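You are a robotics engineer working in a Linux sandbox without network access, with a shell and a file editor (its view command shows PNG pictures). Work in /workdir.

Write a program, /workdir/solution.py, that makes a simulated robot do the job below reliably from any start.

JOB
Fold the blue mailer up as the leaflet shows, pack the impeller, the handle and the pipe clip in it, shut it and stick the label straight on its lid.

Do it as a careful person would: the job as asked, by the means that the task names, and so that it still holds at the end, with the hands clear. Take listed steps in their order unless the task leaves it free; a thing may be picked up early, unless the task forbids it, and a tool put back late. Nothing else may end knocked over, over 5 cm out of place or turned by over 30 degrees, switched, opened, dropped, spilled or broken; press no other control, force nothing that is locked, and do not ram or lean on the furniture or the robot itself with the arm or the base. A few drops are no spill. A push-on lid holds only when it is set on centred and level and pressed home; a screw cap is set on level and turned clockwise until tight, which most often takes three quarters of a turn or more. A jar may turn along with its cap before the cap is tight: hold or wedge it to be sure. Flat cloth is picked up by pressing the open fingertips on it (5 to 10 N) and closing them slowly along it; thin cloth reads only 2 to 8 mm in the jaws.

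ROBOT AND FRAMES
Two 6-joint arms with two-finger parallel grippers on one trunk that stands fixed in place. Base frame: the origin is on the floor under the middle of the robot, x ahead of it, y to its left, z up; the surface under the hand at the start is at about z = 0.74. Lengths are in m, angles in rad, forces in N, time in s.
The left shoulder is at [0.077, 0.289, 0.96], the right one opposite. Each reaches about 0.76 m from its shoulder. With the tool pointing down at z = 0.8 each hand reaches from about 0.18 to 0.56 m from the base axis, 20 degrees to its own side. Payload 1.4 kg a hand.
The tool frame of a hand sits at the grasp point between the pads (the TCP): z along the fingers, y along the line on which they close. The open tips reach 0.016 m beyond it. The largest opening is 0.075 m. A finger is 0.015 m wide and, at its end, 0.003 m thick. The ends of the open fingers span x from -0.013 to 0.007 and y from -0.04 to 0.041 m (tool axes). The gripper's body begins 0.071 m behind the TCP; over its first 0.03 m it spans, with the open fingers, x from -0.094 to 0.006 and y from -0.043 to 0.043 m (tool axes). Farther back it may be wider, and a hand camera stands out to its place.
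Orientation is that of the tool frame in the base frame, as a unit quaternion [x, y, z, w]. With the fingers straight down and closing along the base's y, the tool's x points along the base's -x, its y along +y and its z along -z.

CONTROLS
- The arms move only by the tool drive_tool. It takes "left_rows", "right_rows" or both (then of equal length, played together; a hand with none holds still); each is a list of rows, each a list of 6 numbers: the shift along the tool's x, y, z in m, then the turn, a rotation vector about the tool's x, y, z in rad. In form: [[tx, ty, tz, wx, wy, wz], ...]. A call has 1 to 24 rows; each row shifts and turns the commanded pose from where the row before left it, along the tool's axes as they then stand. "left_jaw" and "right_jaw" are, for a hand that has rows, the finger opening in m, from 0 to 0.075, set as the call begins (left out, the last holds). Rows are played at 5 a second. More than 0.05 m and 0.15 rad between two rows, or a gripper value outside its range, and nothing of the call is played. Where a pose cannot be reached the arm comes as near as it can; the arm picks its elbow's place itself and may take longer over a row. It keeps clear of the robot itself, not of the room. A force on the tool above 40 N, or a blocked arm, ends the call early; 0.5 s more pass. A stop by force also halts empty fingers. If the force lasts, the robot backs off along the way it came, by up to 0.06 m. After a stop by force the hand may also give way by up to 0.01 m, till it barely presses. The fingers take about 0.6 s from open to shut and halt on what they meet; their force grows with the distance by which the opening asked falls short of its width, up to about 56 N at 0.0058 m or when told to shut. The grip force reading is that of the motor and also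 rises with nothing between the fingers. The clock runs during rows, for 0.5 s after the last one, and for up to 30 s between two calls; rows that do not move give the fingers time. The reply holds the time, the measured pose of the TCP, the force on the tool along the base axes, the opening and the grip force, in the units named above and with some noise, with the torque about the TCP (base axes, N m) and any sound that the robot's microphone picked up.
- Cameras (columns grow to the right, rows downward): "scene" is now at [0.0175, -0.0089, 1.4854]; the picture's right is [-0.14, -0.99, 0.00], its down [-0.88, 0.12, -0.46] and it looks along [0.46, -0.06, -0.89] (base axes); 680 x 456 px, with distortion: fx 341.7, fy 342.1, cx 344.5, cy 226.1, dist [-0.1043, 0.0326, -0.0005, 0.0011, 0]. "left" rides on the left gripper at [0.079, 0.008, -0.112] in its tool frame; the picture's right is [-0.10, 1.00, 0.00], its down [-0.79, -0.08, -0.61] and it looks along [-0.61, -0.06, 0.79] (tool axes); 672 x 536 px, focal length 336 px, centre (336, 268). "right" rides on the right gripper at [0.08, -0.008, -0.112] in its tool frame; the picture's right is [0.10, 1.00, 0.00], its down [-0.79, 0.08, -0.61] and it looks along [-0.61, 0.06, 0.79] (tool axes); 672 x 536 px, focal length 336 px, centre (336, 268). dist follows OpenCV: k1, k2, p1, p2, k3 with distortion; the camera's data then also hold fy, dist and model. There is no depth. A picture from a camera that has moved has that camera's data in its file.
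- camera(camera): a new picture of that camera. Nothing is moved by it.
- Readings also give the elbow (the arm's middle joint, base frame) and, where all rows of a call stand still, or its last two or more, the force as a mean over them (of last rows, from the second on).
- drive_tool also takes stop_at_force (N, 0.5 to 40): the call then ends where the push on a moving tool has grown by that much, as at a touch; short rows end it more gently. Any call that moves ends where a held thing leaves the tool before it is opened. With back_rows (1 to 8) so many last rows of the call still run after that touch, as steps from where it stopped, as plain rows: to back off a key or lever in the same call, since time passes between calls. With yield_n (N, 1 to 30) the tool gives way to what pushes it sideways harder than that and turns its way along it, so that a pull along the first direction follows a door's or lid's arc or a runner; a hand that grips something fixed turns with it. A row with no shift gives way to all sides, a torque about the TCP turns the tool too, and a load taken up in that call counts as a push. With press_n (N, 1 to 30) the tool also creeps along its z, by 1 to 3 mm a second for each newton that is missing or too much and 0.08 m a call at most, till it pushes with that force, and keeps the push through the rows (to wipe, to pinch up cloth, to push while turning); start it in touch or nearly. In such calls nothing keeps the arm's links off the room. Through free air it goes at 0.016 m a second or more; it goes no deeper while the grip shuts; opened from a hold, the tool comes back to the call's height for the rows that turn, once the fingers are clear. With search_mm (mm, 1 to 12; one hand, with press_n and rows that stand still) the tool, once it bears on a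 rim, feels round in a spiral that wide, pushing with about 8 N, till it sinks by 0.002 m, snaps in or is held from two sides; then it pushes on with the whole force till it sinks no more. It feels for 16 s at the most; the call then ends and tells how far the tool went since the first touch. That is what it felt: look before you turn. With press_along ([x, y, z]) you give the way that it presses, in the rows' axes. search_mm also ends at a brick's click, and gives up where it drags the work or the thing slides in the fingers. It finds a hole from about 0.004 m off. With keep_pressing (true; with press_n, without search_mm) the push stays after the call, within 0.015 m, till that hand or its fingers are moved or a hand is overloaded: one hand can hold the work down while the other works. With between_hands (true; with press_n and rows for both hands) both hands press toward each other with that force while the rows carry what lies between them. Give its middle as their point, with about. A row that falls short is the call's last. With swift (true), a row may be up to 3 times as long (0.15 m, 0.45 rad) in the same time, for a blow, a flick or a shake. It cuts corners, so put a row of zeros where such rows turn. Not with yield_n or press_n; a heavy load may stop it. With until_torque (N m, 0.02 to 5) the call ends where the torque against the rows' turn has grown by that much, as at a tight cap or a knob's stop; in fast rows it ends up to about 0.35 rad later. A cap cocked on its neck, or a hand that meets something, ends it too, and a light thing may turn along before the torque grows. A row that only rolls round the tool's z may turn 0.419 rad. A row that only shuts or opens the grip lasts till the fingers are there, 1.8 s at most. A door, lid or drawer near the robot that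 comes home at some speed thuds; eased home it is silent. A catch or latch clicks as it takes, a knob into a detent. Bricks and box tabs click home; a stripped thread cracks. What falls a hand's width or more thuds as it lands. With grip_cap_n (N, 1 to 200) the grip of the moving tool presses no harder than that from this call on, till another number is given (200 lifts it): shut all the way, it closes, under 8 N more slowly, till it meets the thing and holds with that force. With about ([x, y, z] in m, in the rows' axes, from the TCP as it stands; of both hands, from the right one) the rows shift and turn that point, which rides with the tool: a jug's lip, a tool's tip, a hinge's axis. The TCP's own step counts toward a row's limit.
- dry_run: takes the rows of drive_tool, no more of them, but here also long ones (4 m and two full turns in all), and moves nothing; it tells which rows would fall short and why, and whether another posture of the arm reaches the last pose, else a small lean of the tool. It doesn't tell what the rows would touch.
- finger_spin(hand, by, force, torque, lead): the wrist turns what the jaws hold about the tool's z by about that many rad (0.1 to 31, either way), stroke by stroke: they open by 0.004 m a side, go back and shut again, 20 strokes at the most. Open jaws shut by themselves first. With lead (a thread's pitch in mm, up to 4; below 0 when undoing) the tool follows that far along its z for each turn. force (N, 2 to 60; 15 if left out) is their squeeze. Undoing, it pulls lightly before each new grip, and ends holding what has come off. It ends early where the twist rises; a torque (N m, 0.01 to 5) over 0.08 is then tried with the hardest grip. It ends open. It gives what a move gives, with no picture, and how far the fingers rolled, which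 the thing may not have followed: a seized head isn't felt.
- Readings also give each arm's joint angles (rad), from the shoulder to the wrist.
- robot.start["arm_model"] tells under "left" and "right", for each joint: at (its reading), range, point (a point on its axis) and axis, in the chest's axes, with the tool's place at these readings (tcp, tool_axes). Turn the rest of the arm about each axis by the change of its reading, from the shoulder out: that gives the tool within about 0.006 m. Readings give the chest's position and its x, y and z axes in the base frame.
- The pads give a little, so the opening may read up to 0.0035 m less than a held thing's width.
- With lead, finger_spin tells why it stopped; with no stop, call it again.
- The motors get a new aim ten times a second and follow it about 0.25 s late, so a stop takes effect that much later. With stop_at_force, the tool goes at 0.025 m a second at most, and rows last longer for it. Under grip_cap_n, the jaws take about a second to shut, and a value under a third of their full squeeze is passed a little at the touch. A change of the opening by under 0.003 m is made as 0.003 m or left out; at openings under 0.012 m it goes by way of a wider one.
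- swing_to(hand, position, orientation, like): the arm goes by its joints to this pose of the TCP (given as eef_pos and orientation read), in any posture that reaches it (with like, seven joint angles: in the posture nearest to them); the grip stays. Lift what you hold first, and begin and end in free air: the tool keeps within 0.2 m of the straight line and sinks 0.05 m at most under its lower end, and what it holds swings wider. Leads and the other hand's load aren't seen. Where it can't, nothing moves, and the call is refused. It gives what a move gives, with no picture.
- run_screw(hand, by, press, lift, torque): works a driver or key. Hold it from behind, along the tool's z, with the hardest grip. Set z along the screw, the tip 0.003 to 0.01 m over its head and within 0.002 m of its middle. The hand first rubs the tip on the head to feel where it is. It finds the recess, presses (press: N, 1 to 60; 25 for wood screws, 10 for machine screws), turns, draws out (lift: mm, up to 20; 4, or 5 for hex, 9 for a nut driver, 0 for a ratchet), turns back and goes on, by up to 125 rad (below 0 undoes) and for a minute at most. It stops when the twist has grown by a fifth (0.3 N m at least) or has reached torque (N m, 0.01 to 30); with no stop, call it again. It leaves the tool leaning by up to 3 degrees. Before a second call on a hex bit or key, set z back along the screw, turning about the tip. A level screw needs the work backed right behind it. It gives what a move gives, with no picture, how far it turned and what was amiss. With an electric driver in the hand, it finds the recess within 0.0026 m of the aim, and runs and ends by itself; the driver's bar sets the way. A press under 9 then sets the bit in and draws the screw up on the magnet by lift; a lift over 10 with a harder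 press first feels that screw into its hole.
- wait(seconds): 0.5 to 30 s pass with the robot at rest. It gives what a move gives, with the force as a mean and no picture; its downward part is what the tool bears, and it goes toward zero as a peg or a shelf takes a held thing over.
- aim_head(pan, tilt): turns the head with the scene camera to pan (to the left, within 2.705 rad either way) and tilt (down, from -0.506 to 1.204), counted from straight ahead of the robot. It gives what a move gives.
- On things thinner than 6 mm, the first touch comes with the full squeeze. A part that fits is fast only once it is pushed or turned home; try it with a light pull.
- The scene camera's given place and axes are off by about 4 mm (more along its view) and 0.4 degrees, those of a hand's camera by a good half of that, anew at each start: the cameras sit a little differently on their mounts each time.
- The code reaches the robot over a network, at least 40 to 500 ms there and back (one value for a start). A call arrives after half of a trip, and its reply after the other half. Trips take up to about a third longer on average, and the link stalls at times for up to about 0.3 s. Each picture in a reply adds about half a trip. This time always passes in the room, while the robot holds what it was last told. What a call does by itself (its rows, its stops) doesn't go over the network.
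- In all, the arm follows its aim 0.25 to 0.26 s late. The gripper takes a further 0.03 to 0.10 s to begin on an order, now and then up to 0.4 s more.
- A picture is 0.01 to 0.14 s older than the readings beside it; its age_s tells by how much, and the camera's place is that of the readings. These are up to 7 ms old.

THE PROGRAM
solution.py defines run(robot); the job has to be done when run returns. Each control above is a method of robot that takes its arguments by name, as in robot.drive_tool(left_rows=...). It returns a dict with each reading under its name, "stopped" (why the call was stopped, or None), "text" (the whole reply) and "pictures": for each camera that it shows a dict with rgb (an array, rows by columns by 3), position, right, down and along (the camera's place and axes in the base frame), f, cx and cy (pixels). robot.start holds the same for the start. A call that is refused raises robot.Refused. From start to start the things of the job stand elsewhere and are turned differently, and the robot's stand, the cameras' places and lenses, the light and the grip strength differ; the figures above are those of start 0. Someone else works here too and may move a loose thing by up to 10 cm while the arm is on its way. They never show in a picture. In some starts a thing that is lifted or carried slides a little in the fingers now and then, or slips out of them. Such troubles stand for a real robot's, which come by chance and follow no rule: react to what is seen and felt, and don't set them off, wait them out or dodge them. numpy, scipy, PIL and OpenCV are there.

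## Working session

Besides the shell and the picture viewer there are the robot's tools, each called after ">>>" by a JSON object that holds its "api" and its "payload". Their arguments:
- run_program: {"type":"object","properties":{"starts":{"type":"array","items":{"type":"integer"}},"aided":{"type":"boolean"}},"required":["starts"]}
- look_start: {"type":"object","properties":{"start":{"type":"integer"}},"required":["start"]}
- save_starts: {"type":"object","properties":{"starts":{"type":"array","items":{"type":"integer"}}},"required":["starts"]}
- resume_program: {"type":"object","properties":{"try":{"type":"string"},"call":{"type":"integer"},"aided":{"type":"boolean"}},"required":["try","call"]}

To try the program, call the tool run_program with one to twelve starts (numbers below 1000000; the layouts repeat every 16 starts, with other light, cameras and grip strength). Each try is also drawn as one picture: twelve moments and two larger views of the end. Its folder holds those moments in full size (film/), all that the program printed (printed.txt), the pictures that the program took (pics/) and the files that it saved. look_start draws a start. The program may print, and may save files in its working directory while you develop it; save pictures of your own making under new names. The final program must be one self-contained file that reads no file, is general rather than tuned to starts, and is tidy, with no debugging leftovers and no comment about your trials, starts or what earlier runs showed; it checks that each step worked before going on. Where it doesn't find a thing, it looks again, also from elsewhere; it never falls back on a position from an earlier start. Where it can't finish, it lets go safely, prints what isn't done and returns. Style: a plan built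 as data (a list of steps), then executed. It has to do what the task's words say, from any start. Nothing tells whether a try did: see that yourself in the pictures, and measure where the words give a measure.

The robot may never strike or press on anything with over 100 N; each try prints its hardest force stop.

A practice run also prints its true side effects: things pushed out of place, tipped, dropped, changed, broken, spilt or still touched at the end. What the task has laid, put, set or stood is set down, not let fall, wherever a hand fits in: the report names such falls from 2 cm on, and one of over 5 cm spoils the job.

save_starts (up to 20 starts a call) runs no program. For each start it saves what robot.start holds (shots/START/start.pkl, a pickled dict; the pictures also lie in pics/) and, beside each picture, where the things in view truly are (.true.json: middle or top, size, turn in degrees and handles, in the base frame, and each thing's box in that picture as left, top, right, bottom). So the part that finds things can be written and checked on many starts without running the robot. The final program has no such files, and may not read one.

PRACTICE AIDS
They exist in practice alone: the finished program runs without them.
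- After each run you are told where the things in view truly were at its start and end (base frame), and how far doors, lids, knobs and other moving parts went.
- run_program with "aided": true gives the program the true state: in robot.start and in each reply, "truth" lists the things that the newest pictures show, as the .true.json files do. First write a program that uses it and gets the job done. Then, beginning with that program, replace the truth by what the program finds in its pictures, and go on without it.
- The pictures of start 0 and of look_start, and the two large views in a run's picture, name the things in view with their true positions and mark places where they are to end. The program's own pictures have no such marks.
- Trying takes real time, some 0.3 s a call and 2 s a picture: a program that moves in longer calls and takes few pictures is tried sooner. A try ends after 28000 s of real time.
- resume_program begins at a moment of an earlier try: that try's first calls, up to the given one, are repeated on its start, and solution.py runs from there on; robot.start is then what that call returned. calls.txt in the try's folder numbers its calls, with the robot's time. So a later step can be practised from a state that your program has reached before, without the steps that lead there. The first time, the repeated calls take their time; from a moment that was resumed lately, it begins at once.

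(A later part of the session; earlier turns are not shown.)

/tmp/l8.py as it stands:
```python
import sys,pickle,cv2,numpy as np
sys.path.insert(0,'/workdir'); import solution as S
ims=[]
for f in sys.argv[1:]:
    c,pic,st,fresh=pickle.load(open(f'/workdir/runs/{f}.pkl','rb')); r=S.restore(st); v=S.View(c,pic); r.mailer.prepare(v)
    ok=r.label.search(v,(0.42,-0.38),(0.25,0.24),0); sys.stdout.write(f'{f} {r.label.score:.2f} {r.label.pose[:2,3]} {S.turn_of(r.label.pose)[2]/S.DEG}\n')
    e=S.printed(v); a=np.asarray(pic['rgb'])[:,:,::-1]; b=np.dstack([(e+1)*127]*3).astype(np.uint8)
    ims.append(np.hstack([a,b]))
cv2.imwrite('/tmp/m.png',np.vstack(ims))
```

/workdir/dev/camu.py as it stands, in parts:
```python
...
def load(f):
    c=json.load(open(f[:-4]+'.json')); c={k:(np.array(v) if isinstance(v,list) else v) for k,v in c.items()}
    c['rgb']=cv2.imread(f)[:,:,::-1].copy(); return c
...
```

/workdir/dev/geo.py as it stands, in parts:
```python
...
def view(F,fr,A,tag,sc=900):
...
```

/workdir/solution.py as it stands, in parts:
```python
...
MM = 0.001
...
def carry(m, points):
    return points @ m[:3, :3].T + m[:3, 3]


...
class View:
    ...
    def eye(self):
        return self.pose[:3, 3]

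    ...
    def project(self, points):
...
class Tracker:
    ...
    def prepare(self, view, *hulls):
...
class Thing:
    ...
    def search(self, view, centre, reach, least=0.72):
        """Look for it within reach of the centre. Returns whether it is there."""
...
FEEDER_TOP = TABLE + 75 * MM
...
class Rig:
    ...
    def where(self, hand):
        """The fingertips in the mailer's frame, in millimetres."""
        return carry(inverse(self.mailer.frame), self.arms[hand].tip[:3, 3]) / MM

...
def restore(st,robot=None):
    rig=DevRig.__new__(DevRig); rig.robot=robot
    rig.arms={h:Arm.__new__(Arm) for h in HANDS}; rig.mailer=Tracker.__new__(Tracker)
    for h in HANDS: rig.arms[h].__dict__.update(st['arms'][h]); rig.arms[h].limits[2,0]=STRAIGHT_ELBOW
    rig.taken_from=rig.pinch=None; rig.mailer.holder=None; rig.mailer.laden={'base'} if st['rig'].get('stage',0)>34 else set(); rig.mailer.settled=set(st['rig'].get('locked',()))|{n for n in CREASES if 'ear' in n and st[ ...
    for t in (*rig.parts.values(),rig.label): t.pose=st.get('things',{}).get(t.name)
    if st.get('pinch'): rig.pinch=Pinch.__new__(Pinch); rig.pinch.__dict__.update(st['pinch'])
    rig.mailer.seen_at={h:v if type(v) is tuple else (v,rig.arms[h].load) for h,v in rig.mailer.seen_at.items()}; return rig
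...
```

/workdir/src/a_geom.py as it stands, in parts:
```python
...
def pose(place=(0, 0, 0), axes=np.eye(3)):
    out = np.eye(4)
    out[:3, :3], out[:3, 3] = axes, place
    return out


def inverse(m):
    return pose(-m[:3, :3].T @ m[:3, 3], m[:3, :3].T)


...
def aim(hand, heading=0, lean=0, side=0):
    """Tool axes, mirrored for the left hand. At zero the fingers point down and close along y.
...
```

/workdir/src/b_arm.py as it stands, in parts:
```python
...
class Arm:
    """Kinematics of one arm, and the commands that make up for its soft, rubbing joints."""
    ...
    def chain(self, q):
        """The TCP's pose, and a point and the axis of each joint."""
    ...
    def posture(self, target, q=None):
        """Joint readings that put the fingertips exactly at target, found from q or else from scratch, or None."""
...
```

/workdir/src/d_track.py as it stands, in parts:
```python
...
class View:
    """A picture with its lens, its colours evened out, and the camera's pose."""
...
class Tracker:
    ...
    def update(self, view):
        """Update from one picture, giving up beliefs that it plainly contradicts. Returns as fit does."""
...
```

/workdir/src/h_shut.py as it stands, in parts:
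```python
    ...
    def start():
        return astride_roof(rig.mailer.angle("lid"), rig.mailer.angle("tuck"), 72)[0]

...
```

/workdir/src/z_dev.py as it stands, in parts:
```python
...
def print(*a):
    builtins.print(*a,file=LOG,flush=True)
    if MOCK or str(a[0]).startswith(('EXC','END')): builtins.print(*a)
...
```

```bash
cd /workdir/src; cat g_shove.py h_shut.py i_label.py
```

```text
# ---------------------------------------------------------------- sliding the mailer

NEAREST, FARTHEST, LEFTMOST, ON_TABLE = 0.11, 0.63, 0.37, 0.27
SPOTS = [(0, 0, LID_TOP), (30, 0, 3), (180, 0, 3), (0, 122, 3), (0, -122, 3), (-20, 0, 3), (-90, 0, 3)]
EDGES = [((x, s * y, z), (nx, s * ny, 0)) for s in (1, -1) for x, y, z, nx, ny in (
    (52, 205, 0, 1, 0), (-52, 205, 0, -1, 0), (256, 72.6, 0, 0, 1), (190, 135.7, 0, 0, 1), (-83, 137, 0, 0, 1),
    (58, 72, 50, 1, 0), (-58, 72, 50, -1, 0), (42, 90, 50, 0, 1), (-42, 90, 50, 0, 1))]


def to_feeder(rig, points, k=0):
    local = carry(inverse(rig.label.pose), points) - ((OVERHANG + 60) * MM, 0, -0.05)
    return np.linalg.norm(np.maximum(np.abs(local) - (0.06, 0.06, 0.05), 0), axis=1)


def wide_of_robot(points, k):
    """The distance from the robot's plinth, less what the arm gives when it presses."""
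    return np.linalg.norm(np.maximum(points[:, ::2] - PLINTH - (0, 0.02), 0), axis=1) - 0.015


def on_card(rig, point):
    return rig.mailer.distance(carry(rig.mailer.frame, np.multiply([point], MM)))[0] < 0.005


def footing(rig):
    """In the mailer's frame: its rim, the middle of its weight, and the radius at which it rubs on the table."""
    poses = panel_poses(np.eye(4), rig.mailer.creases)
    corners = [carry(poses[name], panel.corners) for name, panel in PANELS.items()]
    areas = [cv2.contourArea(panel.corners[:, :2].astype(np.float32)) for panel in PANELS.values()]
    middle = np.average([points.mean(0) for points in corners], 0, areas) * (1, 1, 0)
    low = np.array([point for point in np.vstack(corners) if point[2] < 0.008])
    rim = np.vstack([carry(poses[name], panel.rim[::4, :3]) for name, panel in PANELS.items()])
    return rim, middle, np.linalg.norm(low - middle, axis=1).mean()


def trespass(rig, rim):
    """By how much the card is too near the robot, the leaflet, the parts or the feeder."""
    return max(0, NEAREST - rim[:, 0].min(), rim[:, 0].max() - FARTHEST, rim[:, 1].max() - LEFTMOST,
               0.015 - to_feeder(rig, rim).min())


def room_along(rig, hand, path, frames, press):
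    """The arm's least room up to each pose of a path that it follows while the mailer goes through the frames."""
    return rig.room(hand, [raised(path[0], 90), *path], 0, partial(to_feeder, rig), wide_of_robot,
                    lambda balls, k: rig.mailer.distance(balls, frames[max(0, k - 1)]) + 0.004 * (press < 5))[1:]


def digs(arm, place, onward):
    """Whether fingertips that rub on the table would wedge themselves on the way from one pose to the next."""
    q, way = arm.posture(place), (onward - place)[:3, 3]
    push = None if q is None else arm.spring(q, way)
    return q is None or -push[2] > 0.8 * push @ way / np.linalg.norm(way)


def follow(rig, frames, points, press):
    """The hand, and its poses, that keep up longest with points (mm) of the mailer as it goes through the frames."""
    best = (0, 0, None, [])
    for lean, heading, hand in product((15, 0, 30, -12), (0, 30, -30, 60, 90, -60), rig.free_hands):
        path = [pose(carry(frame, np.multiply(point, MM)), aim(hand, heading, lean)) for frame, point in zip(frames, points)]
        room = room_along(rig, hand, path, frames, press)
        n = int((room > 0.002).sum())
        if 0 < press < 5:
            n = next((k for k in range(1, n - 1, 2) if digs(rig.arms[hand], path[k], path[k + 1])), n)
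        if n and (n, room[n - 1]) > best[:2]:
            best = (n, room[n - 1], hand, path[:n])
            if n == len(frames) and room[-1] > 0.008:
                break
    return best[2:]


def way_to(rig, goal):
    """The mailer's frames from where it lies to the goal, passing left of the feeder."""
    start, rim = rig.mailer.frame, footing(rig)[0]
    frames, gap = [start, *between(start, goal, 0.025, 0.1)], min(0.015, to_feeder(rig, carry(start, rim)).min() - MM)
    for frame in frames:
        while to_feeder(rig, carry(frame, rim)).min() < gap:
            frame[1, 3] += 0.005
    return frames


def plan_haul(rig, goal):
    """A drag to the goal with each hand on an inner wall: each hand's path, the press, the mailer's frames. Or None."""
    frames, paths = way_to(rig, goal), {}
    for hand, lean, heading in product(HANDS, (5, 15, -5), (0, -30, 30)):
        spot = (30, SIGN[hand] * 200, 3)
        path = [pose(carry(frame, np.multiply(spot, MM)), aim(hand, heading, lean, 8)) for frame in frames]
        if hand not in paths and on_card(rig, spot) and path[0][0, 3] > ON_TABLE and room_along(rig, hand, path, frames, 8)[-1] > 0.004:
            paths[hand] = path
    return (paths, 8, frames) if len(paths) == 2 and off_by(frames[0], goal)[1] < 35 else None


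def plan_push(rig, goal):
    """A push at an edge that turns the mailer toward the goal's heading. As plan_haul."""
    frame, (rim, middle, radius) = rig.mailer.frame, footing(rig)
    wanted = turn_of(goal @ inverse(frame))[2]
    angles = np.linspace(0, wanted, 2 + int(abs(wanted) / 0.1))[:11]
    options, best = [], (0, None)

    def cost(place, angle):
        return abs(wanted - angle) / DEG + 40 * np.linalg.norm(carry(place, middle) - carry(goal, middle))

    for point, out in EDGES:
        lever = np.cross(out, np.multiply(point, MM) - middle)[2]
        if lever * wanted > 0 and on_card(rig, point):
            hub = middle + np.cross(out, UP) * radius ** 2 / lever
            frames = [frame @ pivot(hub, UP * angle) for angle in angles]
            faults = [trespass(rig, carry(place, rim)) + max(0, ON_TABLE - carry(place, np.multiply(point, MM))[0]) * 9
                      for place in frames]
            gains = [cost(frame, 0) - cost(*pair) for pair in zip(frames, angles)] - 1000 * np.maximum.accumulate(faults)
            options.append((gains.max(), point, out, frames[:gains.argmax() + 1], gains))
    for most, point, out, frames, gains in sorted(options, key=lambda option: -option[0]):
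        if most > best[0]:
            press, gaps = (0, (26, 8)) if point[2] else (3, (17, 5))
            frames = [frame, *frames]
            hand, path = follow(rig, frames, [point + np.multiply(out, gaps[k > 0]) for k in range(len(frames))], press)
            if len(path) > 2 and gains[len(path) - 2] > best[0]:
                best = gains[len(path) - 2], ({hand: path}, press, frames[:len(path)])
    return best[1]


def plan_drag(rig, goal):
    """A drag with one hand pressed on the card that takes its middle to the goal's. As plan_haul."""
    start, middle = rig.mailer.frame, footing(rig)[1]
    frames, best = way_to(rig, pose(carry(goal, middle) - carry(start, middle)) @ start), (1, None)
    for spot in SPOTS:
        if on_card(rig, spot) and carry(start, np.multiply(spot, MM))[0] > ON_TABLE and best[0] < len(frames):
            hand, path = follow(rig, frames, [spot] * len(frames), 9)
            if len(path) > best[0]:
                best = len(path), ({hand: path}, 9, frames[:len(path)])
    return best[1]


def slide(rig, paths, press):
    """Take the pressing fingertips along their paths together, pushing as hard as their lag asks for."""
    arms, last = {hand: rig.arms[hand] for hand in paths}, min(map(len, paths.values())) - 1
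    ways = {hand: (path[1] - path[0])[:3, 3] for hand, path in paths.items()}
    pushes = {hand: press * (0.4 * way / np.linalg.norm(way) - UP) for hand, way in ways.items()}
    for k in np.minimum(range(1, last + 5), last):
        commands = {}
        for hand, arm in arms.items():
            target = pose((*paths[hand][k][:2, 3], (arm.tip if press else arm.goal)[2, 3]), paths[hand][k][:3, :3])
            way = between(arm.goal, target, 0.008, 0.1)
            commands[hand] = arm.commands(way, [pushes[hand]] * len(way))
        rig.play(commands, 2, {})
        for hand, arm in arms.items():
            pushes[hand][:2] = np.clip(pushes[hand] + 0.6 * arm.shortfall(), -9, 9)[:2]
        rig.show(f"    {k} "+" ".join(f"{(a.tip-a.goal)[:3,3]*1e3} {pushes[h]} {a.shortfall()[2]:.1f}" for h,a in arms.items()))
        if k == last and all(np.linalg.norm((arm.tip - arm.goal)[:2, 3]) < 4 * MM for arm in arms.values()):
            break


def stroke(rig, paths, press, frames):
    """Come down where the paths begin and follow them, pressing down; then see where the mailer has got to."""
    for hand, path in paths.items():
        rig.show(f"stroke {hand} {press} {carry(inverse(frames[0]),path[0][:3,3])*1e3} {path[0][:3,2]*10} to {frames[-1][:2,3]*1e3} {turn_of(frames[-1])[2]/DEG:.0f}")
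        rig.travel(hand, raised(path[0], 90), jaw=0)
        rig.look(hand)
        paths[hand] = path = [rig.mailer.frame @ inverse(frames[0]) @ place for place in path]
        rig.move(hand, raised(path[0], 9), step=15, settle=1)
        rig.move(hand, [path[0]] * 2, step=3, force=np.outer((min(press, 4), press), -UP))
    slide(rig, paths, press)
    rig.show("  end "+" ".join(f"{(rig.arms[h].tip-rig.arms[h].goal)[:3,3]*1e3}" for h in paths))
    rig.mailer.x[PLACE] = *frames[-1][:2, 3], turn_of(frames[-1])[2]
    for hand, path in paths.items():
        here, way = pose(rig.arms[hand].tip[:3, 3], path[-1][:3, :3]), (path[-1] - path[-2])[:3, 3]
        rig.move(hand, [here, pose(0.012 * UP - 0.008 * way / np.linalg.norm(way) * (press < 5)) @ here], step=4,
                 force=[-press / 4 * UP, (0, 0, 0)])
    for hand in paths:
        park(rig, hand)
    rig.find_again(0.03, 12)
    rig.show("shoved")


def shove(rig, x, y, yaw, within=(12, 3)):
    """Slide the mailer to a place on the table, to within so many mm and degrees."""
    rig.home, goal = (x, y, yaw), pose((x, y, TABLE), about("z", yaw))
    for _ in range(14):
        middle = pose(footing(rig)[1])
        away, turned = np.greater(off_by(rig.mailer.frame @ middle, goal @ middle), within)
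        chosen = ((away or turned) and plan_haul(rig, goal)) or (turned and plan_push(rig, goal)) or (away and plan_drag(rig, goal))
        if not chosen:
            break
        stroke(rig, *chosen)
    if not rig.is_home(*np.multiply(within, 2)):
        raise Trouble("the mailer doesn't slide to its place")
# ---------------------------------------------------------------- shutting

SHUTTING_PLACE = 0.41, 0.02, 30


def grip_wall(rig, hand):
    """Hold the box by the front end of a side wall."""
    def place(up):
        return rig.spot(hand, -25 - up / 4, 85, 49 + up, 0, 42, -1)

    arm = rig.arms[hand]
    rig.move(hand, [beside(rig, hand, place(90), 0, 40, 0), place(50)], jaw=36, settle=1)
    rig.look(hand)
    rig.move(hand, [place(30), place(0)], step=10, settle=2)
    rig.move(hand, place(0), jaw=7, rest=5)
    rig.show("wall gripped", hand)
    if arm.jaw < 8 * MM or arm.squeeze < 10:
        raise Trouble(f"the {hand} hand has missed the side wall")
    bear_down(rig, hand, 6)
    rig.mailer.shaken(2, 1)
    rig.look(hand)
    rig.mailer.ride(hand)


def fold_tuck(rig, hand):
    """Swing the tuck flap level in a pinch."""
    s = SIGN[hand]
    grip = pose(np.array([270, s * 48, 0]) * MM, about("y", 90) @ aim(hand, 90, 55))

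    def place(tuck, lid, back=0):
        return rig.mailer.posed("tuck", tuck, lid) @ grip @ pose((0, 0, -back * MM))

    def now(back):
        return place(rig.mailer.angle("tuck"), rig.mailer.angle("lid"), back)

    if rig.mailer.angle("tuck") > 35:
        return
    rig.move(hand, [now(110), now(55)], jaw=40, settle=1)
    rig.look(hand)
    rig.move(hand, now(0), step=10, settle=1)
    rig.move(hand, now(0), jaw=0, rest=5)
    rig.move(hand, [place(a, -a / 20) for a in range(10, 101, 9)], force=-UP, swing=5)
    rig.call("camera", camera=hand); rig.show("level", hand)
    rig.wait(5)
    rig.move(hand, [place(a, -2) for a in (85, 70, 55)], swing=5)
    rig.move(hand, place(55, -2), jaw=30, rest=3)
    rig.move(hand, place(55, -2, 70), step=12)
    rig.move(hand, rig.spot(hand, 0, 170, 200, 45, 20, 20))
    rig.mailer.expect("lid", 0, 6)
    kept = rig.measure("tuck", settles(96), -5, 115, hand, "scene")
    if kept is not None and kept < 35:
        raise Trouble("the tuck flap hasn't taken its fold")


def fold_wing(rig, hand):
    """Swing a lid wing under the tuck flap, until it rests square to the lid."""
    def attitude(b):
        return np.interp(b, [30, 110], [0, -25]), np.interp(b, [30, 110], [14, 0]), 66

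    arc = Arc(rig, hand, hand + " wing", 171, SIGN[hand] * 125, 6, attitude)
    top, kept = 156, rig.mailer.angle(arc.name)
    if kept > 88.5:
        return
    for _ in range(4):
        start = min(60, kept - 18)
        rig.move(hand, [beside(rig, hand, arc.place(start), 0, out, up) for out, up in ((70, 40), (48, 12))], jaw=0, settle=1)
        rig.look(hand)
        rig.move(hand, arc.place(start), step=10, settle=1)
        reached = arc.follow(start, top)
        rig.wait(6)
        arc.back_to(reached, 65)
        rig.move(hand, [arc.place(50, 30), rig.spot(hand, -10, 125, 215, 90, 5, -15)])
        rig.mailer.shaken(2, 1)
        rig.mailer.expect("lid", rig.mailer.angle("lid"), 5)
        kept = rig.measure(arc.name, settles(reached), -12, 110, hand, "scene")
        if kept is None:
            kept = settles(reached)
        if kept > 88.5:
            return
        top = min(168, reached + (91.5 - kept) / 0.7) if kept > 60 else top
    raise Trouble(f"the {arc.name} springs back to {kept:.0f} degrees")


def roof(rig, lid, tuck):
    """The fingertips' places on the tuck flap and on the lid, with these two creases at these angles."""
    return (carry(rig.mailer.posed("tuck", tuck, lid), np.array([278, 0, -1.5]) * MM),
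            carry(rig.mailer.posed("lid", lid), np.array([186, 0, -1.5]) * MM))


def is_shut(rig):
    return rig.mailer.angle("lid") > 85


def shut_lid(rig, hand):
    """With a finger on the lid and one on the tuck flap, fold the flap under and lead it in behind the front wall."""
    arm, shift = rig.arms[hand], np.zeros(3)

    def place(tip, pitch, beside):
        return pose(tip + rig.along(cos(pitch), 0, sin(pitch)) * beside * MM,
                    rig.mailer.frame[:3, :3] @ aim(hand, 90, 25, -pitch))

    def astride_roof(lid, tuck, jaw=None):
        near, far = roof(rig, lid, tuck)
        span = np.linalg.norm(far - near)
        jaw = jaw or span / MM
        return place(near, max(-24, np.arcsin((far - near)[2] / span) / DEG), jaw / 2), jaw

    def lead(target, jaw, force):
        rig.move(hand, pose(shift) @ target, step=5, swing=4, jaw=jaw, force=-force * UP)
        shift[:] = np.clip(shift + 0.5 * (target - arm.tip)[:3, 3], -0.012, 0.012)

    def see(lid, tuck):
        rig.mailer.shaken(6, 2)
        rig.mailer.expect("lid", lid, 5)
        rig.mailer.expect("tuck", tuck, 7)
        rig.mailer.update(rig.picture(hand))
        rig.show(f"roof {lid} {tuck} seen {rig.mailer.angle('lid'):.0f} {rig.mailer.angle('tuck'):.0f}+-{rig.mailer.doubt('tuck'):.1f} {shift*1e3}", hand)
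        return rig.mailer.angle("tuck")

    def start():
        return astride_roof(rig.mailer.angle("lid"), rig.mailer.angle("tuck"), 72)[0]

    if is_shut(rig):
        return
    rig.move(hand, [beside(rig, hand, start(), 0, 60, 50), raised(start(), 35)], jaw=72, settle=1)
    rig.look(hand)
    rig.move(hand, raised(start(), 8), settle=2)
    low = max(18, rig.mailer.angle("lid"))
    for lid, tuck in np.linspace((rig.mailer.angle("lid"), rig.mailer.angle("tuck")), (low, 100), 5)[1:]:
        lead(*astride_roof(lid, tuck, 72), tuck / 40)
        rig.call("camera", camera=hand); rig.show(f"lead {lid:.0f} {tuck:.0f} {shift*1e3}", hand)
    for tuck in (104, 114, 125):
        lead(*astride_roof(low, tuck), 2.5)
        rig.call("camera", camera=hand); rig.show(f"close {tuck} {shift*1e3}", hand)
    way = [(lid, *astride_roof(lid, 125)) for lid in (27, 36, 44, 51, 58, 64) if lid > low]
    down = [(place(roof(rig, lid, 90)[1], pitch, -jaw / 2), jaw) for lid, pitch, jaw in
            ((68, 18, 46), (73, 8, 60), (80, 5, 74), (87, 5, 74), (94, 5, 74), (94, 5, 74))]
    jaw = way[0][2]
    for lid, target, _ in way:
        lead(target, jaw, 2)
        if lid < 50 and see(lid, 125) < 118:
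            jaw -= 5
    for target, jaw in down:
        lead(target, jaw, 3.5)
        rig.call("camera", camera=hand); rig.show(f"down {shift*1e3}", hand)
    rig.wait(8)
    rig.move(hand, [raised(arm.tip, 20), raised(arm.tip, 90)], step=8)
    see(89, 90)
    park(rig, hand)
    rig.find_again(0.02, 8)
    rig.show(f"shut {rig.mailer.angle('lid'):.0f} {rig.mailer.angle('tuck'):.0f}")
    if not is_shut(rig):
        raise Trouble("the lid doesn't stay shut")


# ---------------------------------------------------------------- the label

LIP = 30.3
LABEL_HOME = pose(np.array([-42.5, -17, LID_TOP]) * MM)
FAR_EDGE = np.array([LABEL_LONG * MM, 0, 0])


class Pinch:
    """The right hand's hold on a front corner of the label: which corner, and how the hand comes to it."""

    def __init__(self, corner, skew, flip, rise):
        self.corner, self.rise = corner, rise
        self.reach = min(18, 24 * cos(rise))
        self.jaw = min(75, 2 * (self.reach * sin(rise) + 8) / cos(rise))
        self.on_lip = pose((-self.reach * MM, corner * 42 * MM, 0), about("z", skew) @ about("y", 90) @ about("z", 90 * flip))

    def place(self, label, rise, back=0):
        """The fingertips' pose with the label's lip bent up by rise degrees."""
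        return label @ pose((LIP * MM, 0, 0), about("y", rise)) @ self.on_lip @ pose((0, 0, -back * MM))

    def peel(self, label):
        """The way that prises the corner up and draws the label off sideways."""
        hinge = np.array([0, self.corner * 30 * MM, 0])
        return [self.place(label @ pose(np.array([0, -self.corner * inward, up]) * MM)
                           @ pivot(hinge, (self.corner * roll * DEG, 0, 0)), self.rise)
                for inward, up, roll in ((0, 2, 20), (6, 20, 20), (15, 45, 10), (20, 80, 0))]

    def hull(self, tip):
        """Corners round the held label, however it droops."""
        lip = tip @ inverse(self.on_lip)
        corners = np.c_[oblong(-LIP - 5, LABEL_LONG - LIP + 5, LABEL_WIDE / 2 + 8), np.zeros(4)] * MM
        return np.vstack([carry(lip @ pose(axes=about("y", bend)), corners) for bend in (-25, 25)])

    def lay(self, home, slope, rise, up=0):
        """The fingertips' pose with the label's far edge at its place, and the label sloping up from it."""
        return self.place(raised(home, up) @ pivot(FAR_EDGE, (0, slope * DEG, 0)), rise - slope)


def plan_pinch(rig, home):
    """The pinch, and the lip's rise on the lid, that leave the right arm most room at both ends."""
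    label, options = rig.label.pose, []
    for corner, skew, flip in product((1, -1), (0, -15, 15, -30, 30, -45), (-1, 1)):
        ends = [[], []]
        for rise in (30, 45, 60):
            pinch = Pinch(corner, skew, flip, rise)
            path = [pinch.place(label, rise, 25), pinch.place(label, rise), *pinch.peel(label)]
            room = rig.room("right", path, pinch.jaw, partial(to_feeder, rig))[-1]
            ends[0].append((min(room, 0.012) - rise * 1e-4, rise, pinch))
            path = [pinch.lay(home, rise, rise, 40), pinch.lay(home, 16, rise), pinch.lay(home, 16, rise) @ pose((0, 0, -0.045))]
            ends[1].append((min(rig.room("right", path, 14)[-1], 0.012) - rise * 1e-4, rise))
        (first, _, pinch), (second, rise) = max(ends[0]), max(ends[1])
        options.append((min(first, second) - abs(skew) * 5e-5 - 0.001 * (corner < 0), len(options), pinch, rise))
    room, _, pinch, rise = max(options)
    if room < -0.012:
        raise Trouble("the right hand can't reach the label")
    rig.show(f"pinch {room*1e3:.1f} corner {pinch.corner} rise {pinch.rise} {rise} z {pinch.on_lip[:3,2]*10} x {pinch.on_lip[:3,0]*10}")
    pinch.last_rise = rise
    return pinch


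def see_label(rig, hand):
    """The label's pose on its feeder, as the hand's camera sees it."""
    found, share = fit_sheet(rig.picture(hand), rig.label.pose, LABEL, (12, 12, 10, 3, 3, 4))
    rig.show(f"  label {share:.2f} {(inverse(rig.label.pose)@found)[:3,3]*1e3} {turn_of(inverse(rig.label.pose)@found)/DEG}")
    if share < 0.55:
        raise Trouble("the label isn't where it was")
    rig.label.pose = found
    return found


def label_miss(rig, hand, slope):
    """How the label's far edge lies off its place on the lid, as a level move in the base frame; or None."""
    view = rig.picture(hand)
    rig.mailer.fit(view)
    meant = rig.mailer.frame @ LABEL_HOME @ pose(FAR_EDGE)
    tilted = meant @ pose(axes=about("y", slope))
    found, share = fit_sheet(view, tilted, oblong(-LABEL_LONG, 0, LABEL_WIDE / 2), (7, 7, 2, 4, 1 + slope / 5, 4))
    across = found[:3, 1]
    level = pose((*found[:2, 3], meant[2, 3]), turn(UP * np.arctan2(-across[0], across[1])))
    rig.show(f"  miss {share:.2f} {(inverse(meant)@found)[:3,3]*1e3} {turn_of(inverse(meant)@level)[2]/DEG:.1f} {turn_of(inverse(meant)@found)/DEG} {rig.lab()}")
    return level @ inverse(meant) if share > 0.4 else None


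def take_label(rig):
    """Pinch a corner of the label's lip and peel the label off its feeder."""
    hand, arm = "right", rig.arms["right"]
    if rig.pinch or "lid" in rig.mailer.laden:
        return
    step_back(rig)
    fetch(rig)
    find_label(rig)
    pinch, label = plan_pinch(rig, rig.mailer.frame @ LABEL_HOME), rig.label.pose
    rig.travel(hand, pinch.peel(label)[-1], jaw=pinch.jaw)
    label = see_label(rig, hand)
    rig.move(hand, [raised(pinch.place(label, pinch.rise, 25), 25), pinch.place(label, pinch.rise, 25)], step=12, settle=1)
    label = see_label(rig, hand)
    rig.move(hand, pinch.place(label, pinch.rise), step=6, settle=2)
    rig.call("camera", camera=hand)
    rig.move(hand, arm.goal, jaw=0, rest=6)
    path = pinch.peel(label)
    for target, pull in zip(path, (3, 3, 1, 0)):
        rig.move(hand, target, step=4, swing=4, force=pull * UP, loaded=True)
        rig.call("camera", camera=hand); rig.show(f"peel {(arm.tip-target)[:3,3]*1e3} {rig.lab()}", hand)
    rig.pinch = pinch


def lay_label(rig):
    """Set the label's far edge on the lid, trim its place under the other hand's camera, and lay it down."""
    hand, other, arm, pinch = "right", "left", rig.arms["right"], rig.pinch
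    if not pinch:
        return
    rise = pinch.last_rise
    rig.travel(hand, pinch.lay(rig.mailer.frame @ LABEL_HOME, rise + 12, rise, 45), loaded=True)
    rig.look(hand, pinch.hull(arm.tip))
    home = rig.mailer.frame @ LABEL_HOME
    rig.move(hand, [pinch.lay(home, rise + 12, rise, 8), pinch.lay(home, 30, rise, 2)], step=10, settle=1, loaded=True)
    rig.travel(other, rig.at(24, 28, LID_TOP + 60, aim(other, 95, 25)), jaw=0)
    for _ in range(4):
        miss = label_miss(rig, other, 28)
        if miss is None and rig.label.search(rig.picture("scene"), rig.label.pose[:2, 3], 0.1):
            rig.pinch = None
            raise Trouble("the label has stayed on its feeder")
        if miss is None or np.all(np.less(off_by(miss @ home, home), (2, 1))):
            break
        home = inverse(miss) @ pose((arm.tip - arm.goal)[:3, 3] * (1, 1, 0)) @ home
        rig.move(hand, pinch.lay(home, 30, rise, 2), step=4, swing=2, settle=2, loaded=True)
    rig.move(hand, [pinch.lay(home, slope, rise) for slope in (23, 16)], step=3, settle=1, loaded=True)
    label_miss(rig, other, 14)
    hold(rig, other, 28, -20 + pinch.corner * 25, (95, 25, 0), 12, LID_TOP, over=30)
    rig.pinch = None
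    rig.mailer.laden.add("lid")
    rig.move(hand, pose(arm.tip[:3, 3], arm.goal[:3, :3]), jaw=12, rest=4)
    rig.move(hand, [arm.goal @ pose((0, 0, -back * MM)) for back in (15, 45)], step=4, force=[-3 * arm.goal[:3, 2], (0, 0, 0)])
    rig.call("camera", camera=hand); rig.show(f"out {rig.lab()}", hand, other)
    let_go(rig, other, 60)
    park(rig, other)
    park(rig, hand)


def press_label(rig):
    """Dab the label down all over with the open fingertips, from the far edge to the lip."""
    hand = "left"
    rig.travel(hand, rig.at(0, 15, LID_TOP + 70, aim(hand, 95, 25)), jaw=75)
    miss = label_miss(rig, hand, 0)
    if miss is None:
        raise Trouble("the label doesn't show on the lid")
    label = inverse(rig.mailer.frame) @ miss @ rig.mailer.frame @ LABEL_HOME

    def dab(x, y, up):
        return rig.mailer.frame @ label @ pose(np.array([x, y, up]) * MM, aim(hand, 30, 20))

    rig.move(hand, dab(76, 0, 50), jaw=38, settle=1)
    rig.mailer.fit(rig.picture(hand))
    for x, y in product((76, 45, 15), (20, 0, -20)):
        rig.move(hand, dab(x, y, 14), step=12, settle=1)
        rig.move(hand, [dab(x, y, 2), dab(x, y, 0), dab(x, y, 0)], step=4, force=np.outer((0, 4, 8), -UP), rest=4)
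        rig.show(f"dab", hand)
        rig.move(hand, dab(x, y, 14), step=6)
    rig.move(hand, rig.at(0, 15, LID_TOP + 70, aim(hand, 95, 25)), jaw=75)
    rig.mailer.shaken(3, 1.5)
    miss = label_miss(rig, hand, 0)
    park(rig, hand)
    if miss is None or np.any(np.greater(off_by(miss @ rig.mailer.frame, rig.mailer.frame), (15, 5))):
        raise Trouble("the label doesn't lie straight on the lid")
```

```bash
cat > /tmp/t1.py <<'EOF'
import sys,pickle,numpy as np
sys.path.insert(0,'/workdir'); import solution as S
for s in (0,8,11):
  st=pickle.load(open(f'/workdir/shots/{s}/start.pkl','rb')); b=S.Arm('left',st)
  X=S.inverse(b.chain(b.q)[0])@S.View('left',st['pictures']['left']).told
  for z,h,l in ((0.97,60,0),(0.97,60,15),(0.98,60,25),(1.0,60,25),(0.98,30,25),(1.0,30,30),(1.0,0,30),(0.96,60,0)):
    o=[]
    for x,y in((0.4, 0.3), (0.3, 0.1), (0.5, 0.1), (0.5, 0.45), (0.3, 0.45),(0.4,-0.05)):
      q=b.posture(S.pose((x,y,z),S.aim('left',h,l)))
      if q is None: o.append('   --    ')
      else:
        c=b.chain(q)[0]@X; p=c[:3,3]+c[:3,2]*(0.74-c[2,3])/c[2,2]; o.append('%.2f,%.2f'%(p[0]-x,p[1]-y))
    sys.stdout.write(f'{s} {z} {h} {l} '+' | '.join(o)+'\n')
EOF
cd /tmp && python3 /tmp/t1.py; cd /workdir; python3 - <<'EOF'
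import json,glob
for s in range(16):
    t={}
    for f in glob.glob(f'/workdir/shots/{s}/pics/*.true.json'):
        j=json.load(open(f)); t.update({x['name']:x for x in(j if isinstance(j,list) else j['things'])})
    print(s,[ (n,[round(c,2) for c in t[n]['centre'][:2]]) for n in ('impeller','handle','pipe clip') if n in t])
EOF
```

```text
0 0.97 60 0 0.08,-0.18 | 0.08,-0.18 |    --     |    --     | 0.08,-0.18 |    --    
0 0.97 60 15 0.14,-0.30 | 0.14,-0.30 |    --     |    --     | 0.14,-0.30 |    --    
0 0.98 60 25 0.22,-0.45 | 0.22,-0.45 | 0.22,-0.45 |    --     | 0.22,-0.45 | 0.22,-0.45
0 1.0 60 25 0.24,-0.48 | 0.24,-0.48 | 0.24,-0.48 |    --     |    --     | 0.24,-0.48
0 0.98 30 25 0.41,-0.28 | 0.41,-0.28 | 0.41,-0.28 | 0.41,-0.28 | 0.41,-0.28 | 0.41,-0.28
0 1.0 30 30 0.56,-0.37 | 0.56,-0.37 | 0.56,-0.37 | 0.56,-0.37 | 0.56,-0.37 | 0.56,-0.37
0 1.0 0 30 0.67,-0.04 | 0.67,-0.04 | 0.67,-0.04 | 0.67,-0.04 | 0.67,-0.04 | 0.67,-0.04
0 0.96 60 0 0.08,-0.17 | 0.08,-0.17 |    --     |    --     | 0.08,-0.17 |    --    
8 0.97 60 0 0.08,-0.18 | 0.08,-0.18 |    --     |    --     | 0.08,-0.18 |    --    
8 0.97 60 15 0.14,-0.30 | 0.14,-0.30 |    --     |    --     | 0.14,-0.30 |    --    
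8 0.98 60 25 0.22,-0.45 | 0.22,-0.45 | 0.22,-0.45 |    --     | 0.22,-0.45 | 0.22,-0.45
8 1.0 60 25 0.24,-0.48 | 0.24,-0.48 | 0.24,-0.48 |    --     |    --     | 0.24,-0.48
8 0.98 30 25 0.41,-0.28 | 0.41,-0.28 | 0.41,-0.28 | 0.41,-0.28 | 0.41,-0.28 | 0.41,-0.28
8 1.0 30 30 0.56,-0.38 | 0.56,-0.38 | 0.56,-0.38 | 0.56,-0.38 | 0.56,-0.38 | 0.56,-0.38
8 1.0 0 30 0.67,-0.04 | 0.67,-0.04 | 0.67,-0.04 | 0.67,-0.04 | 0.67,-0.04 | 0.67,-0.04
8 0.96 60 0 0.08,-0.17 | 0.08,-0.17 |    --     |    --     | 0.08,-0.17 |    --    
11 0.97 60 0 0.08,-0.18 | 0.08,-0.18 |    --     |    --     | 0.08,-0.18 |    --    
11 0.97 60 15 0.14,-0.30 | 0.14,-0.30 |    --     |    --     | 0.14,-0.30 |    --    
11 0.98 60 25 0.22,-0.45 | 0.22,-0.45 | 0.22,-0.45 |    --     | 0.22,-0.45 | 0.22,-0.45
11 1.0 60 25 0.23,-0.48 | 0.23,-0.48 | 0.23,-0.48 |    --     |    --     | 0.24,-0.48
11 0.98 30 25 0.41,-0.28 | 0.41,-0.28 | 0.41,-0.28 | 0.41,-0.28 | 0.41,-0.28 | 0.41,-0.28
11 1.0 30 30 0.56,-0.37 | 0.56,-0.37 | 0.56,-0.37 | 0.56,-0.37 | 0.56,-0.37 | 0.56,-0.37
11 1.0 0 30 0.67,-0.05 | 0.67,-0.05 | 0.67,-0.05 | 0.67,-0.05 | 0.67,-0.05 | 0.67,-0.05
11 0.96 60 0 0.08,-0.17 | 0.08,-0.17 |    --     |    --     | 0.08,-0.17 |    --    
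0 [('impeller', [0.4, 0.25]), ('handle', [0.27, 0.15]), ('pipe clip', [0.43, 0.11])]
1 [('impeller', [0.26, 0.28]), ('handle', [0.36, 0.25]), ('pipe clip', [0.55, 0.15])]
2 [('impeller', [0.39, 0.21]), ('handle', [0.27, 0.1]), ('pipe clip', [0.47, 0.34])]
3 [('impeller', [0.33, 0.13]), ('handle', [0.58, 0.09]), ('pipe clip', [0.46, 0.24])]
4 [('impeller', [0.37, 0.14]), ('handle', [0.47, 0.18]), ('pipe clip', [0.33, 0.23])]
5 [('impeller', [0.51, 0.09]), ('handle', [0.43, 0.29]), ('pipe clip', [0.51, 0.29])]
6 [('impeller', [0.48, 0.08]), ('handle', [0.44, 0.29]), ('pipe clip', [0.55, 0.17])]
7 [('impeller', [0.21, 0.32]), ('handle', [0.4, 0.29]), ('pipe clip', [0.52, 0.25])]
8 [('impeller', [0.29, 0.11]), ('handle', [0.47, 0.09]), ('pipe clip', [0.34, 0.24])]
9 [('impeller', [0.33, 0.41]), ('handle', [0.43, 0.3]), ('pipe clip', [0.33, 0.33])]
10 [('impeller', [0.28, 0.18]), ('handle', [0.4, 0.21]), ('pipe clip', [0.44, 0.11])]
11 [('impeller', [0.34, 0.36]), ('handle', [0.53, 0.3]), ('pipe clip', [0.42, 0.43])]
12 [('impeller', [0.47, 0.27]), ('handle', [0.22, 0.28]), ('pipe clip', [0.33, 0.33])]
13 [('impeller', [0.33, 0.3]), ('handle', [0.38, 0.19]), ('pipe clip', [0.59, 0.17])]
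14 [('impeller', [0.46, 0.25]), ('handle', [0.56, 0.3]), ('pipe clip', [0.36, 0.23])]
15 [('impeller', [0.43, 0.32]), ('handle', [0.54, 0.28]), ('pipe clip', [0.35, 0.23])]
```

```bash
cat > /tmp/t1.py <<'EOF'
import sys,pickle,numpy as np
sys.path.insert(0,'/workdir'); import solution as S
for s in (0,8,11):
  st=pickle.load(open(f'/workdir/shots/{s}/start.pkl','rb')); b=S.Arm('left',st)
  for z,h,l in ((0.96,0,0),(0.94,0,0),(0.96,20,0),(0.95,0,-8)):
    o=[]
    for x,y in((0.28, 0.42), (0.28, 0.18), (0.42, 0.42), (0.42, 0.18),(0.40,0.42),(0.40,0.18)):
      q=b.posture(S.pose((x,y,z),S.aim('left',h,l)))
      o.append('--' if q is None else '%.2f'%np.abs(b.limits.T-q).min())
    sys.stdout.write(f'{s} {z} {h} {l} '+' | '.join(o)+'\n')
EOF
cd /tmp && python3 /tmp/t1.py; cd /workdir; ls runs/094_start8 | head -30; cd /tmp; python3 /tmp/l8.py 094_start8/look005 094_start3/look005
```

```text
0 0.96 0 0 0.23 | 0.23 | -- | -- | 0.09 | 0.09
0 0.94 0 0 0.31 | 0.31 | 0.13 | 0.13 | 0.18 | 0.18
0 0.96 20 0 0.23 | 0.23 | 0.06 | -- | 0.11 | 0.09
0 0.95 0 -8 0.16 | 0.16 | -- | -- | -- | --
8 0.96 0 0 0.23 | 0.23 | -- | -- | 0.09 | 0.09
8 0.94 0 0 0.31 | 0.31 | 0.13 | 0.13 | 0.18 | 0.18
8 0.96 20 0 0.23 | 0.23 | -- | -- | 0.11 | 0.09
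8 0.95 0 -8 0.16 | 0.16 | -- | -- | -- | --
11 0.96 0 0 0.23 | 0.23 | -- | -- | 0.09 | 0.09
11 0.94 0 0 0.31 | 0.31 | 0.13 | 0.13 | 0.18 | 0.18
11 0.96 20 0 0.24 | 0.23 | 0.06 | -- | 0.11 | 0.09
11 0.95 0 -8 0.16 | 0.16 | -- | -- | -- | --
calls.txt
ck0.pkl
ck16.pkl
ck24.pkl
ck8.pkl
film
film.png
log.txt
look004.pkl
look005.pkl
look006.pkl
look012.pkl
look013.pkl
look014.pkl
look020.pkl
look021.pkl
look022.pkl
look028.pkl
look029.pkl
look030.pkl
pics
printed.txt
solution.py
094_start8/look005 0.41 [ 0.8 -0.1] -12.0
094_start3/look005 0.96 [ 0.6 -0.6] 36.00000000000001
```

View /tmp/m.png

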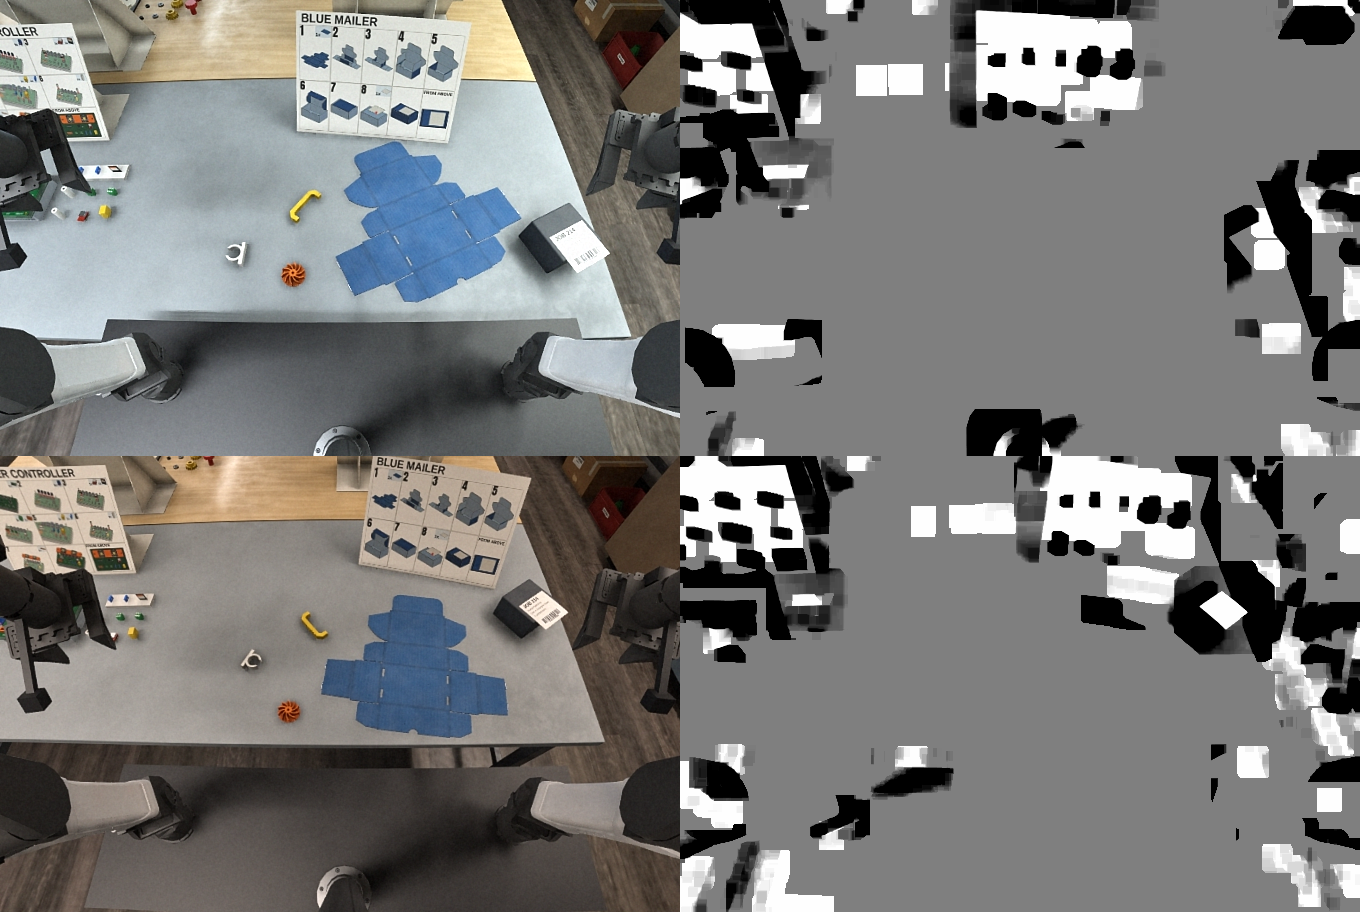

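```bash
cat > /tmp/lt.py <<'EOF'
import sys,pickle,cv2,glob,json,numpy as np
sys.path.insert(0,'/workdir'); import solution as S
from solution import MM,FEEDER_TOP
W=sys.stdout.write
def printed(view,i0=0.08,i1=0.1,dens=0.25,reach=50):
    def square(mm):
        return np.ones((int(mm * MM * view.focus[0] * -view.pose[2, 2] / (view.eye[2] - FEEDER_TOP)) | 1,) * 2, np.uint8)
    grey = view.rgb.min(2)
    paper = cv2.morphologyEx(grey, cv2.MORPH_CLOSE, square(20))
    ink = np.clip((1 - grey / (paper + 1) - i0) / i1, 0, 1) * (paper > 0.85 * cv2.dilate(paper, square(60)))
    near = cv2.dilate(cv2.blur(ink.astype(np.float32), square(24).shape), square(reach)) > dens
    share = paper / (cv2.dilate(paper * near, square(120)) + 1)
    return np.where(share > 0.72, near * np.clip((share - 0.72) / 0.15, 0, 1), np.clip((share - 0.72) / 0.15, -1, 0))
def truth(s):
    t={}
    for f in glob.glob(f'/workdir/shots/{s}/pics/*.true.json'):
        j=json.load(open(f)); t.update({x['name']:x for x in(j if isinstance(j,list) else j['things'])})
    return t
cases=[]
for f in sorted(glob.glob('/workdir/runs/09[0-9]_start*/look005.pkl')):
    c,pic,st,fresh=pickle.load(open(f,'rb'))
    if c!='scene': continue
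    r=S.restore(st); t=r.truth.get('label')
    if t: cases.append((f[14:-12],pic,r,t))
W(f'{len(cases)}\n')
from functools import partial
for gain in (1,1.25):
  for par in eval(sys.argv[1]):
    o=[]
    for n,pic,r,t in cases:
        p=dict(pic); p['rgb']=np.clip(np.asarray(pic['rgb'])*gain,0,255)
        v=S.View('scene',p); r.mailer.prepare(v); r.label.test=partial(printed,**par)
        r.label.search(v,(0.42,-0.38),(0.25,0.24),0); c=S.carry(r.label.pose,np.array([0.0455,0,0]))
        e=np.linalg.norm(c[:2]-t['centre'][:2])*1e3; s1=r.label.score
        q=v.project(np.array([t['centre']]))[0]; cv2.circle(v.hidden,tuple(q.astype(int)),45,1,-1)
        r.label.search(v,(0.42,-0.38),(0.25,0.24),0)
        o.append((s1,e,r.label.score))
    o=np.array(o); W(f'{gain} {par} true {np.sort(o[:,0]).round(2)[:6].tolist()} err {np.sort(o[:,1]).round()[-4:].tolist()} false {np.sort(o[:,2]).round(2)[-3:].tolist()}\n')
EOF
cd /tmp; time python3 /tmp/lt.py "[{},dict(dens=0.12),dict(i0=0.04,i1=0.08,dens=0.15),dict(i0=0.04,i1=0.08,dens=0.15,reach=70),dict(i0=0.04,i1=0.08,dens=0.25,reach=70),dict(dens=0.08,reach=80)]"
```

```text
24
1 {} true [0.41, 0.88, 0.88, 0.89, 0.93, 0.93] err [11.0, 11.0, 11.0, 676.0] false [0.7, 0.7, 0.71]
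1 {'dens': 0.12} true [0.74, 0.89, 0.9, 0.9, 0.95, 0.95] err [9.0, 11.0, 11.0, 11.0] false [0.69, 0.7, 0.7]
1 {'i0': 0.04, 'i1': 0.08, 'dens': 0.15} true [0.74, 0.89, 0.89, 0.89, 0.95, 0.95] err [9.0, 11.0, 11.0, 11.0] false [0.69, 0.69, 0.7]
1 {'i0': 0.04, 'i1': 0.08, 'dens': 0.15, 'reach': 70} true [0.73, 0.88, 0.88, 0.89, 0.95, 0.95] err [9.0, 11.0, 11.0, 11.0] false [0.72, 0.73, 0.74]
1 {'i0': 0.04, 'i1': 0.08, 'dens': 0.25, 'reach': 70} true [0.73, 0.88, 0.88, 0.89, 0.95, 0.95] err [9.0, 11.0, 11.0, 11.0] false [0.71, 0.71, 0.72]
1 {'dens': 0.08, 'reach': 80} true [0.73, 0.88, 0.88, 0.89, 0.95, 0.95] err [9.0, 11.0, 11.0, 11.0] false [0.72, 0.73, 0.78]
1.25 {} true [0.47, 0.48, 0.48, 0.57, 0.63, 0.73] err [318.0, 339.0, 589.0, 674.0] false [0.62, 0.69, 0.73]
1.25 {'dens': 0.12} true [0.4, 0.71, 0.72, 0.74, 0.74, 0.75] err [11.0, 20.0, 20.0, 673.0] false [0.7, 0.7, 0.7]
1.25 {'i0': 0.04, 'i1': 0.08, 'dens': 0.15} true [0.59, 0.64, 0.64, 0.73, 0.78, 0.79] err [11.0, 18.0, 18.0, 427.0] false [0.7, 0.7, 0.7]
1.25 {'i0': 0.04, 'i1': 0.08, 'dens': 0.15, 'reach': 70} true [0.6, 0.67, 0.68, 0.7, 0.76, 0.77] err [11.0, 11.0, 11.0, 144.0] false [0.72, 0.72, 0.73]
1.25 {'i0': 0.04, 'i1': 0.08, 'dens': 0.25, 'reach': 70} true [0.61, 0.69, 0.69, 0.71, 0.77, 0.77] err [11.0, 18.0, 19.0, 422.0] false [0.71, 0.71, 0.73]
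1.25 {'dens': 0.08, 'reach': 80} true [0.43, 0.67, 0.7, 0.7, 0.75, 0.75] err [11.0, 11.0, 203.0, 349.0] false [0.71, 0.72, 0.72]
real	8m28.081s
user	8m23.287s
sys	0m3.550s
```

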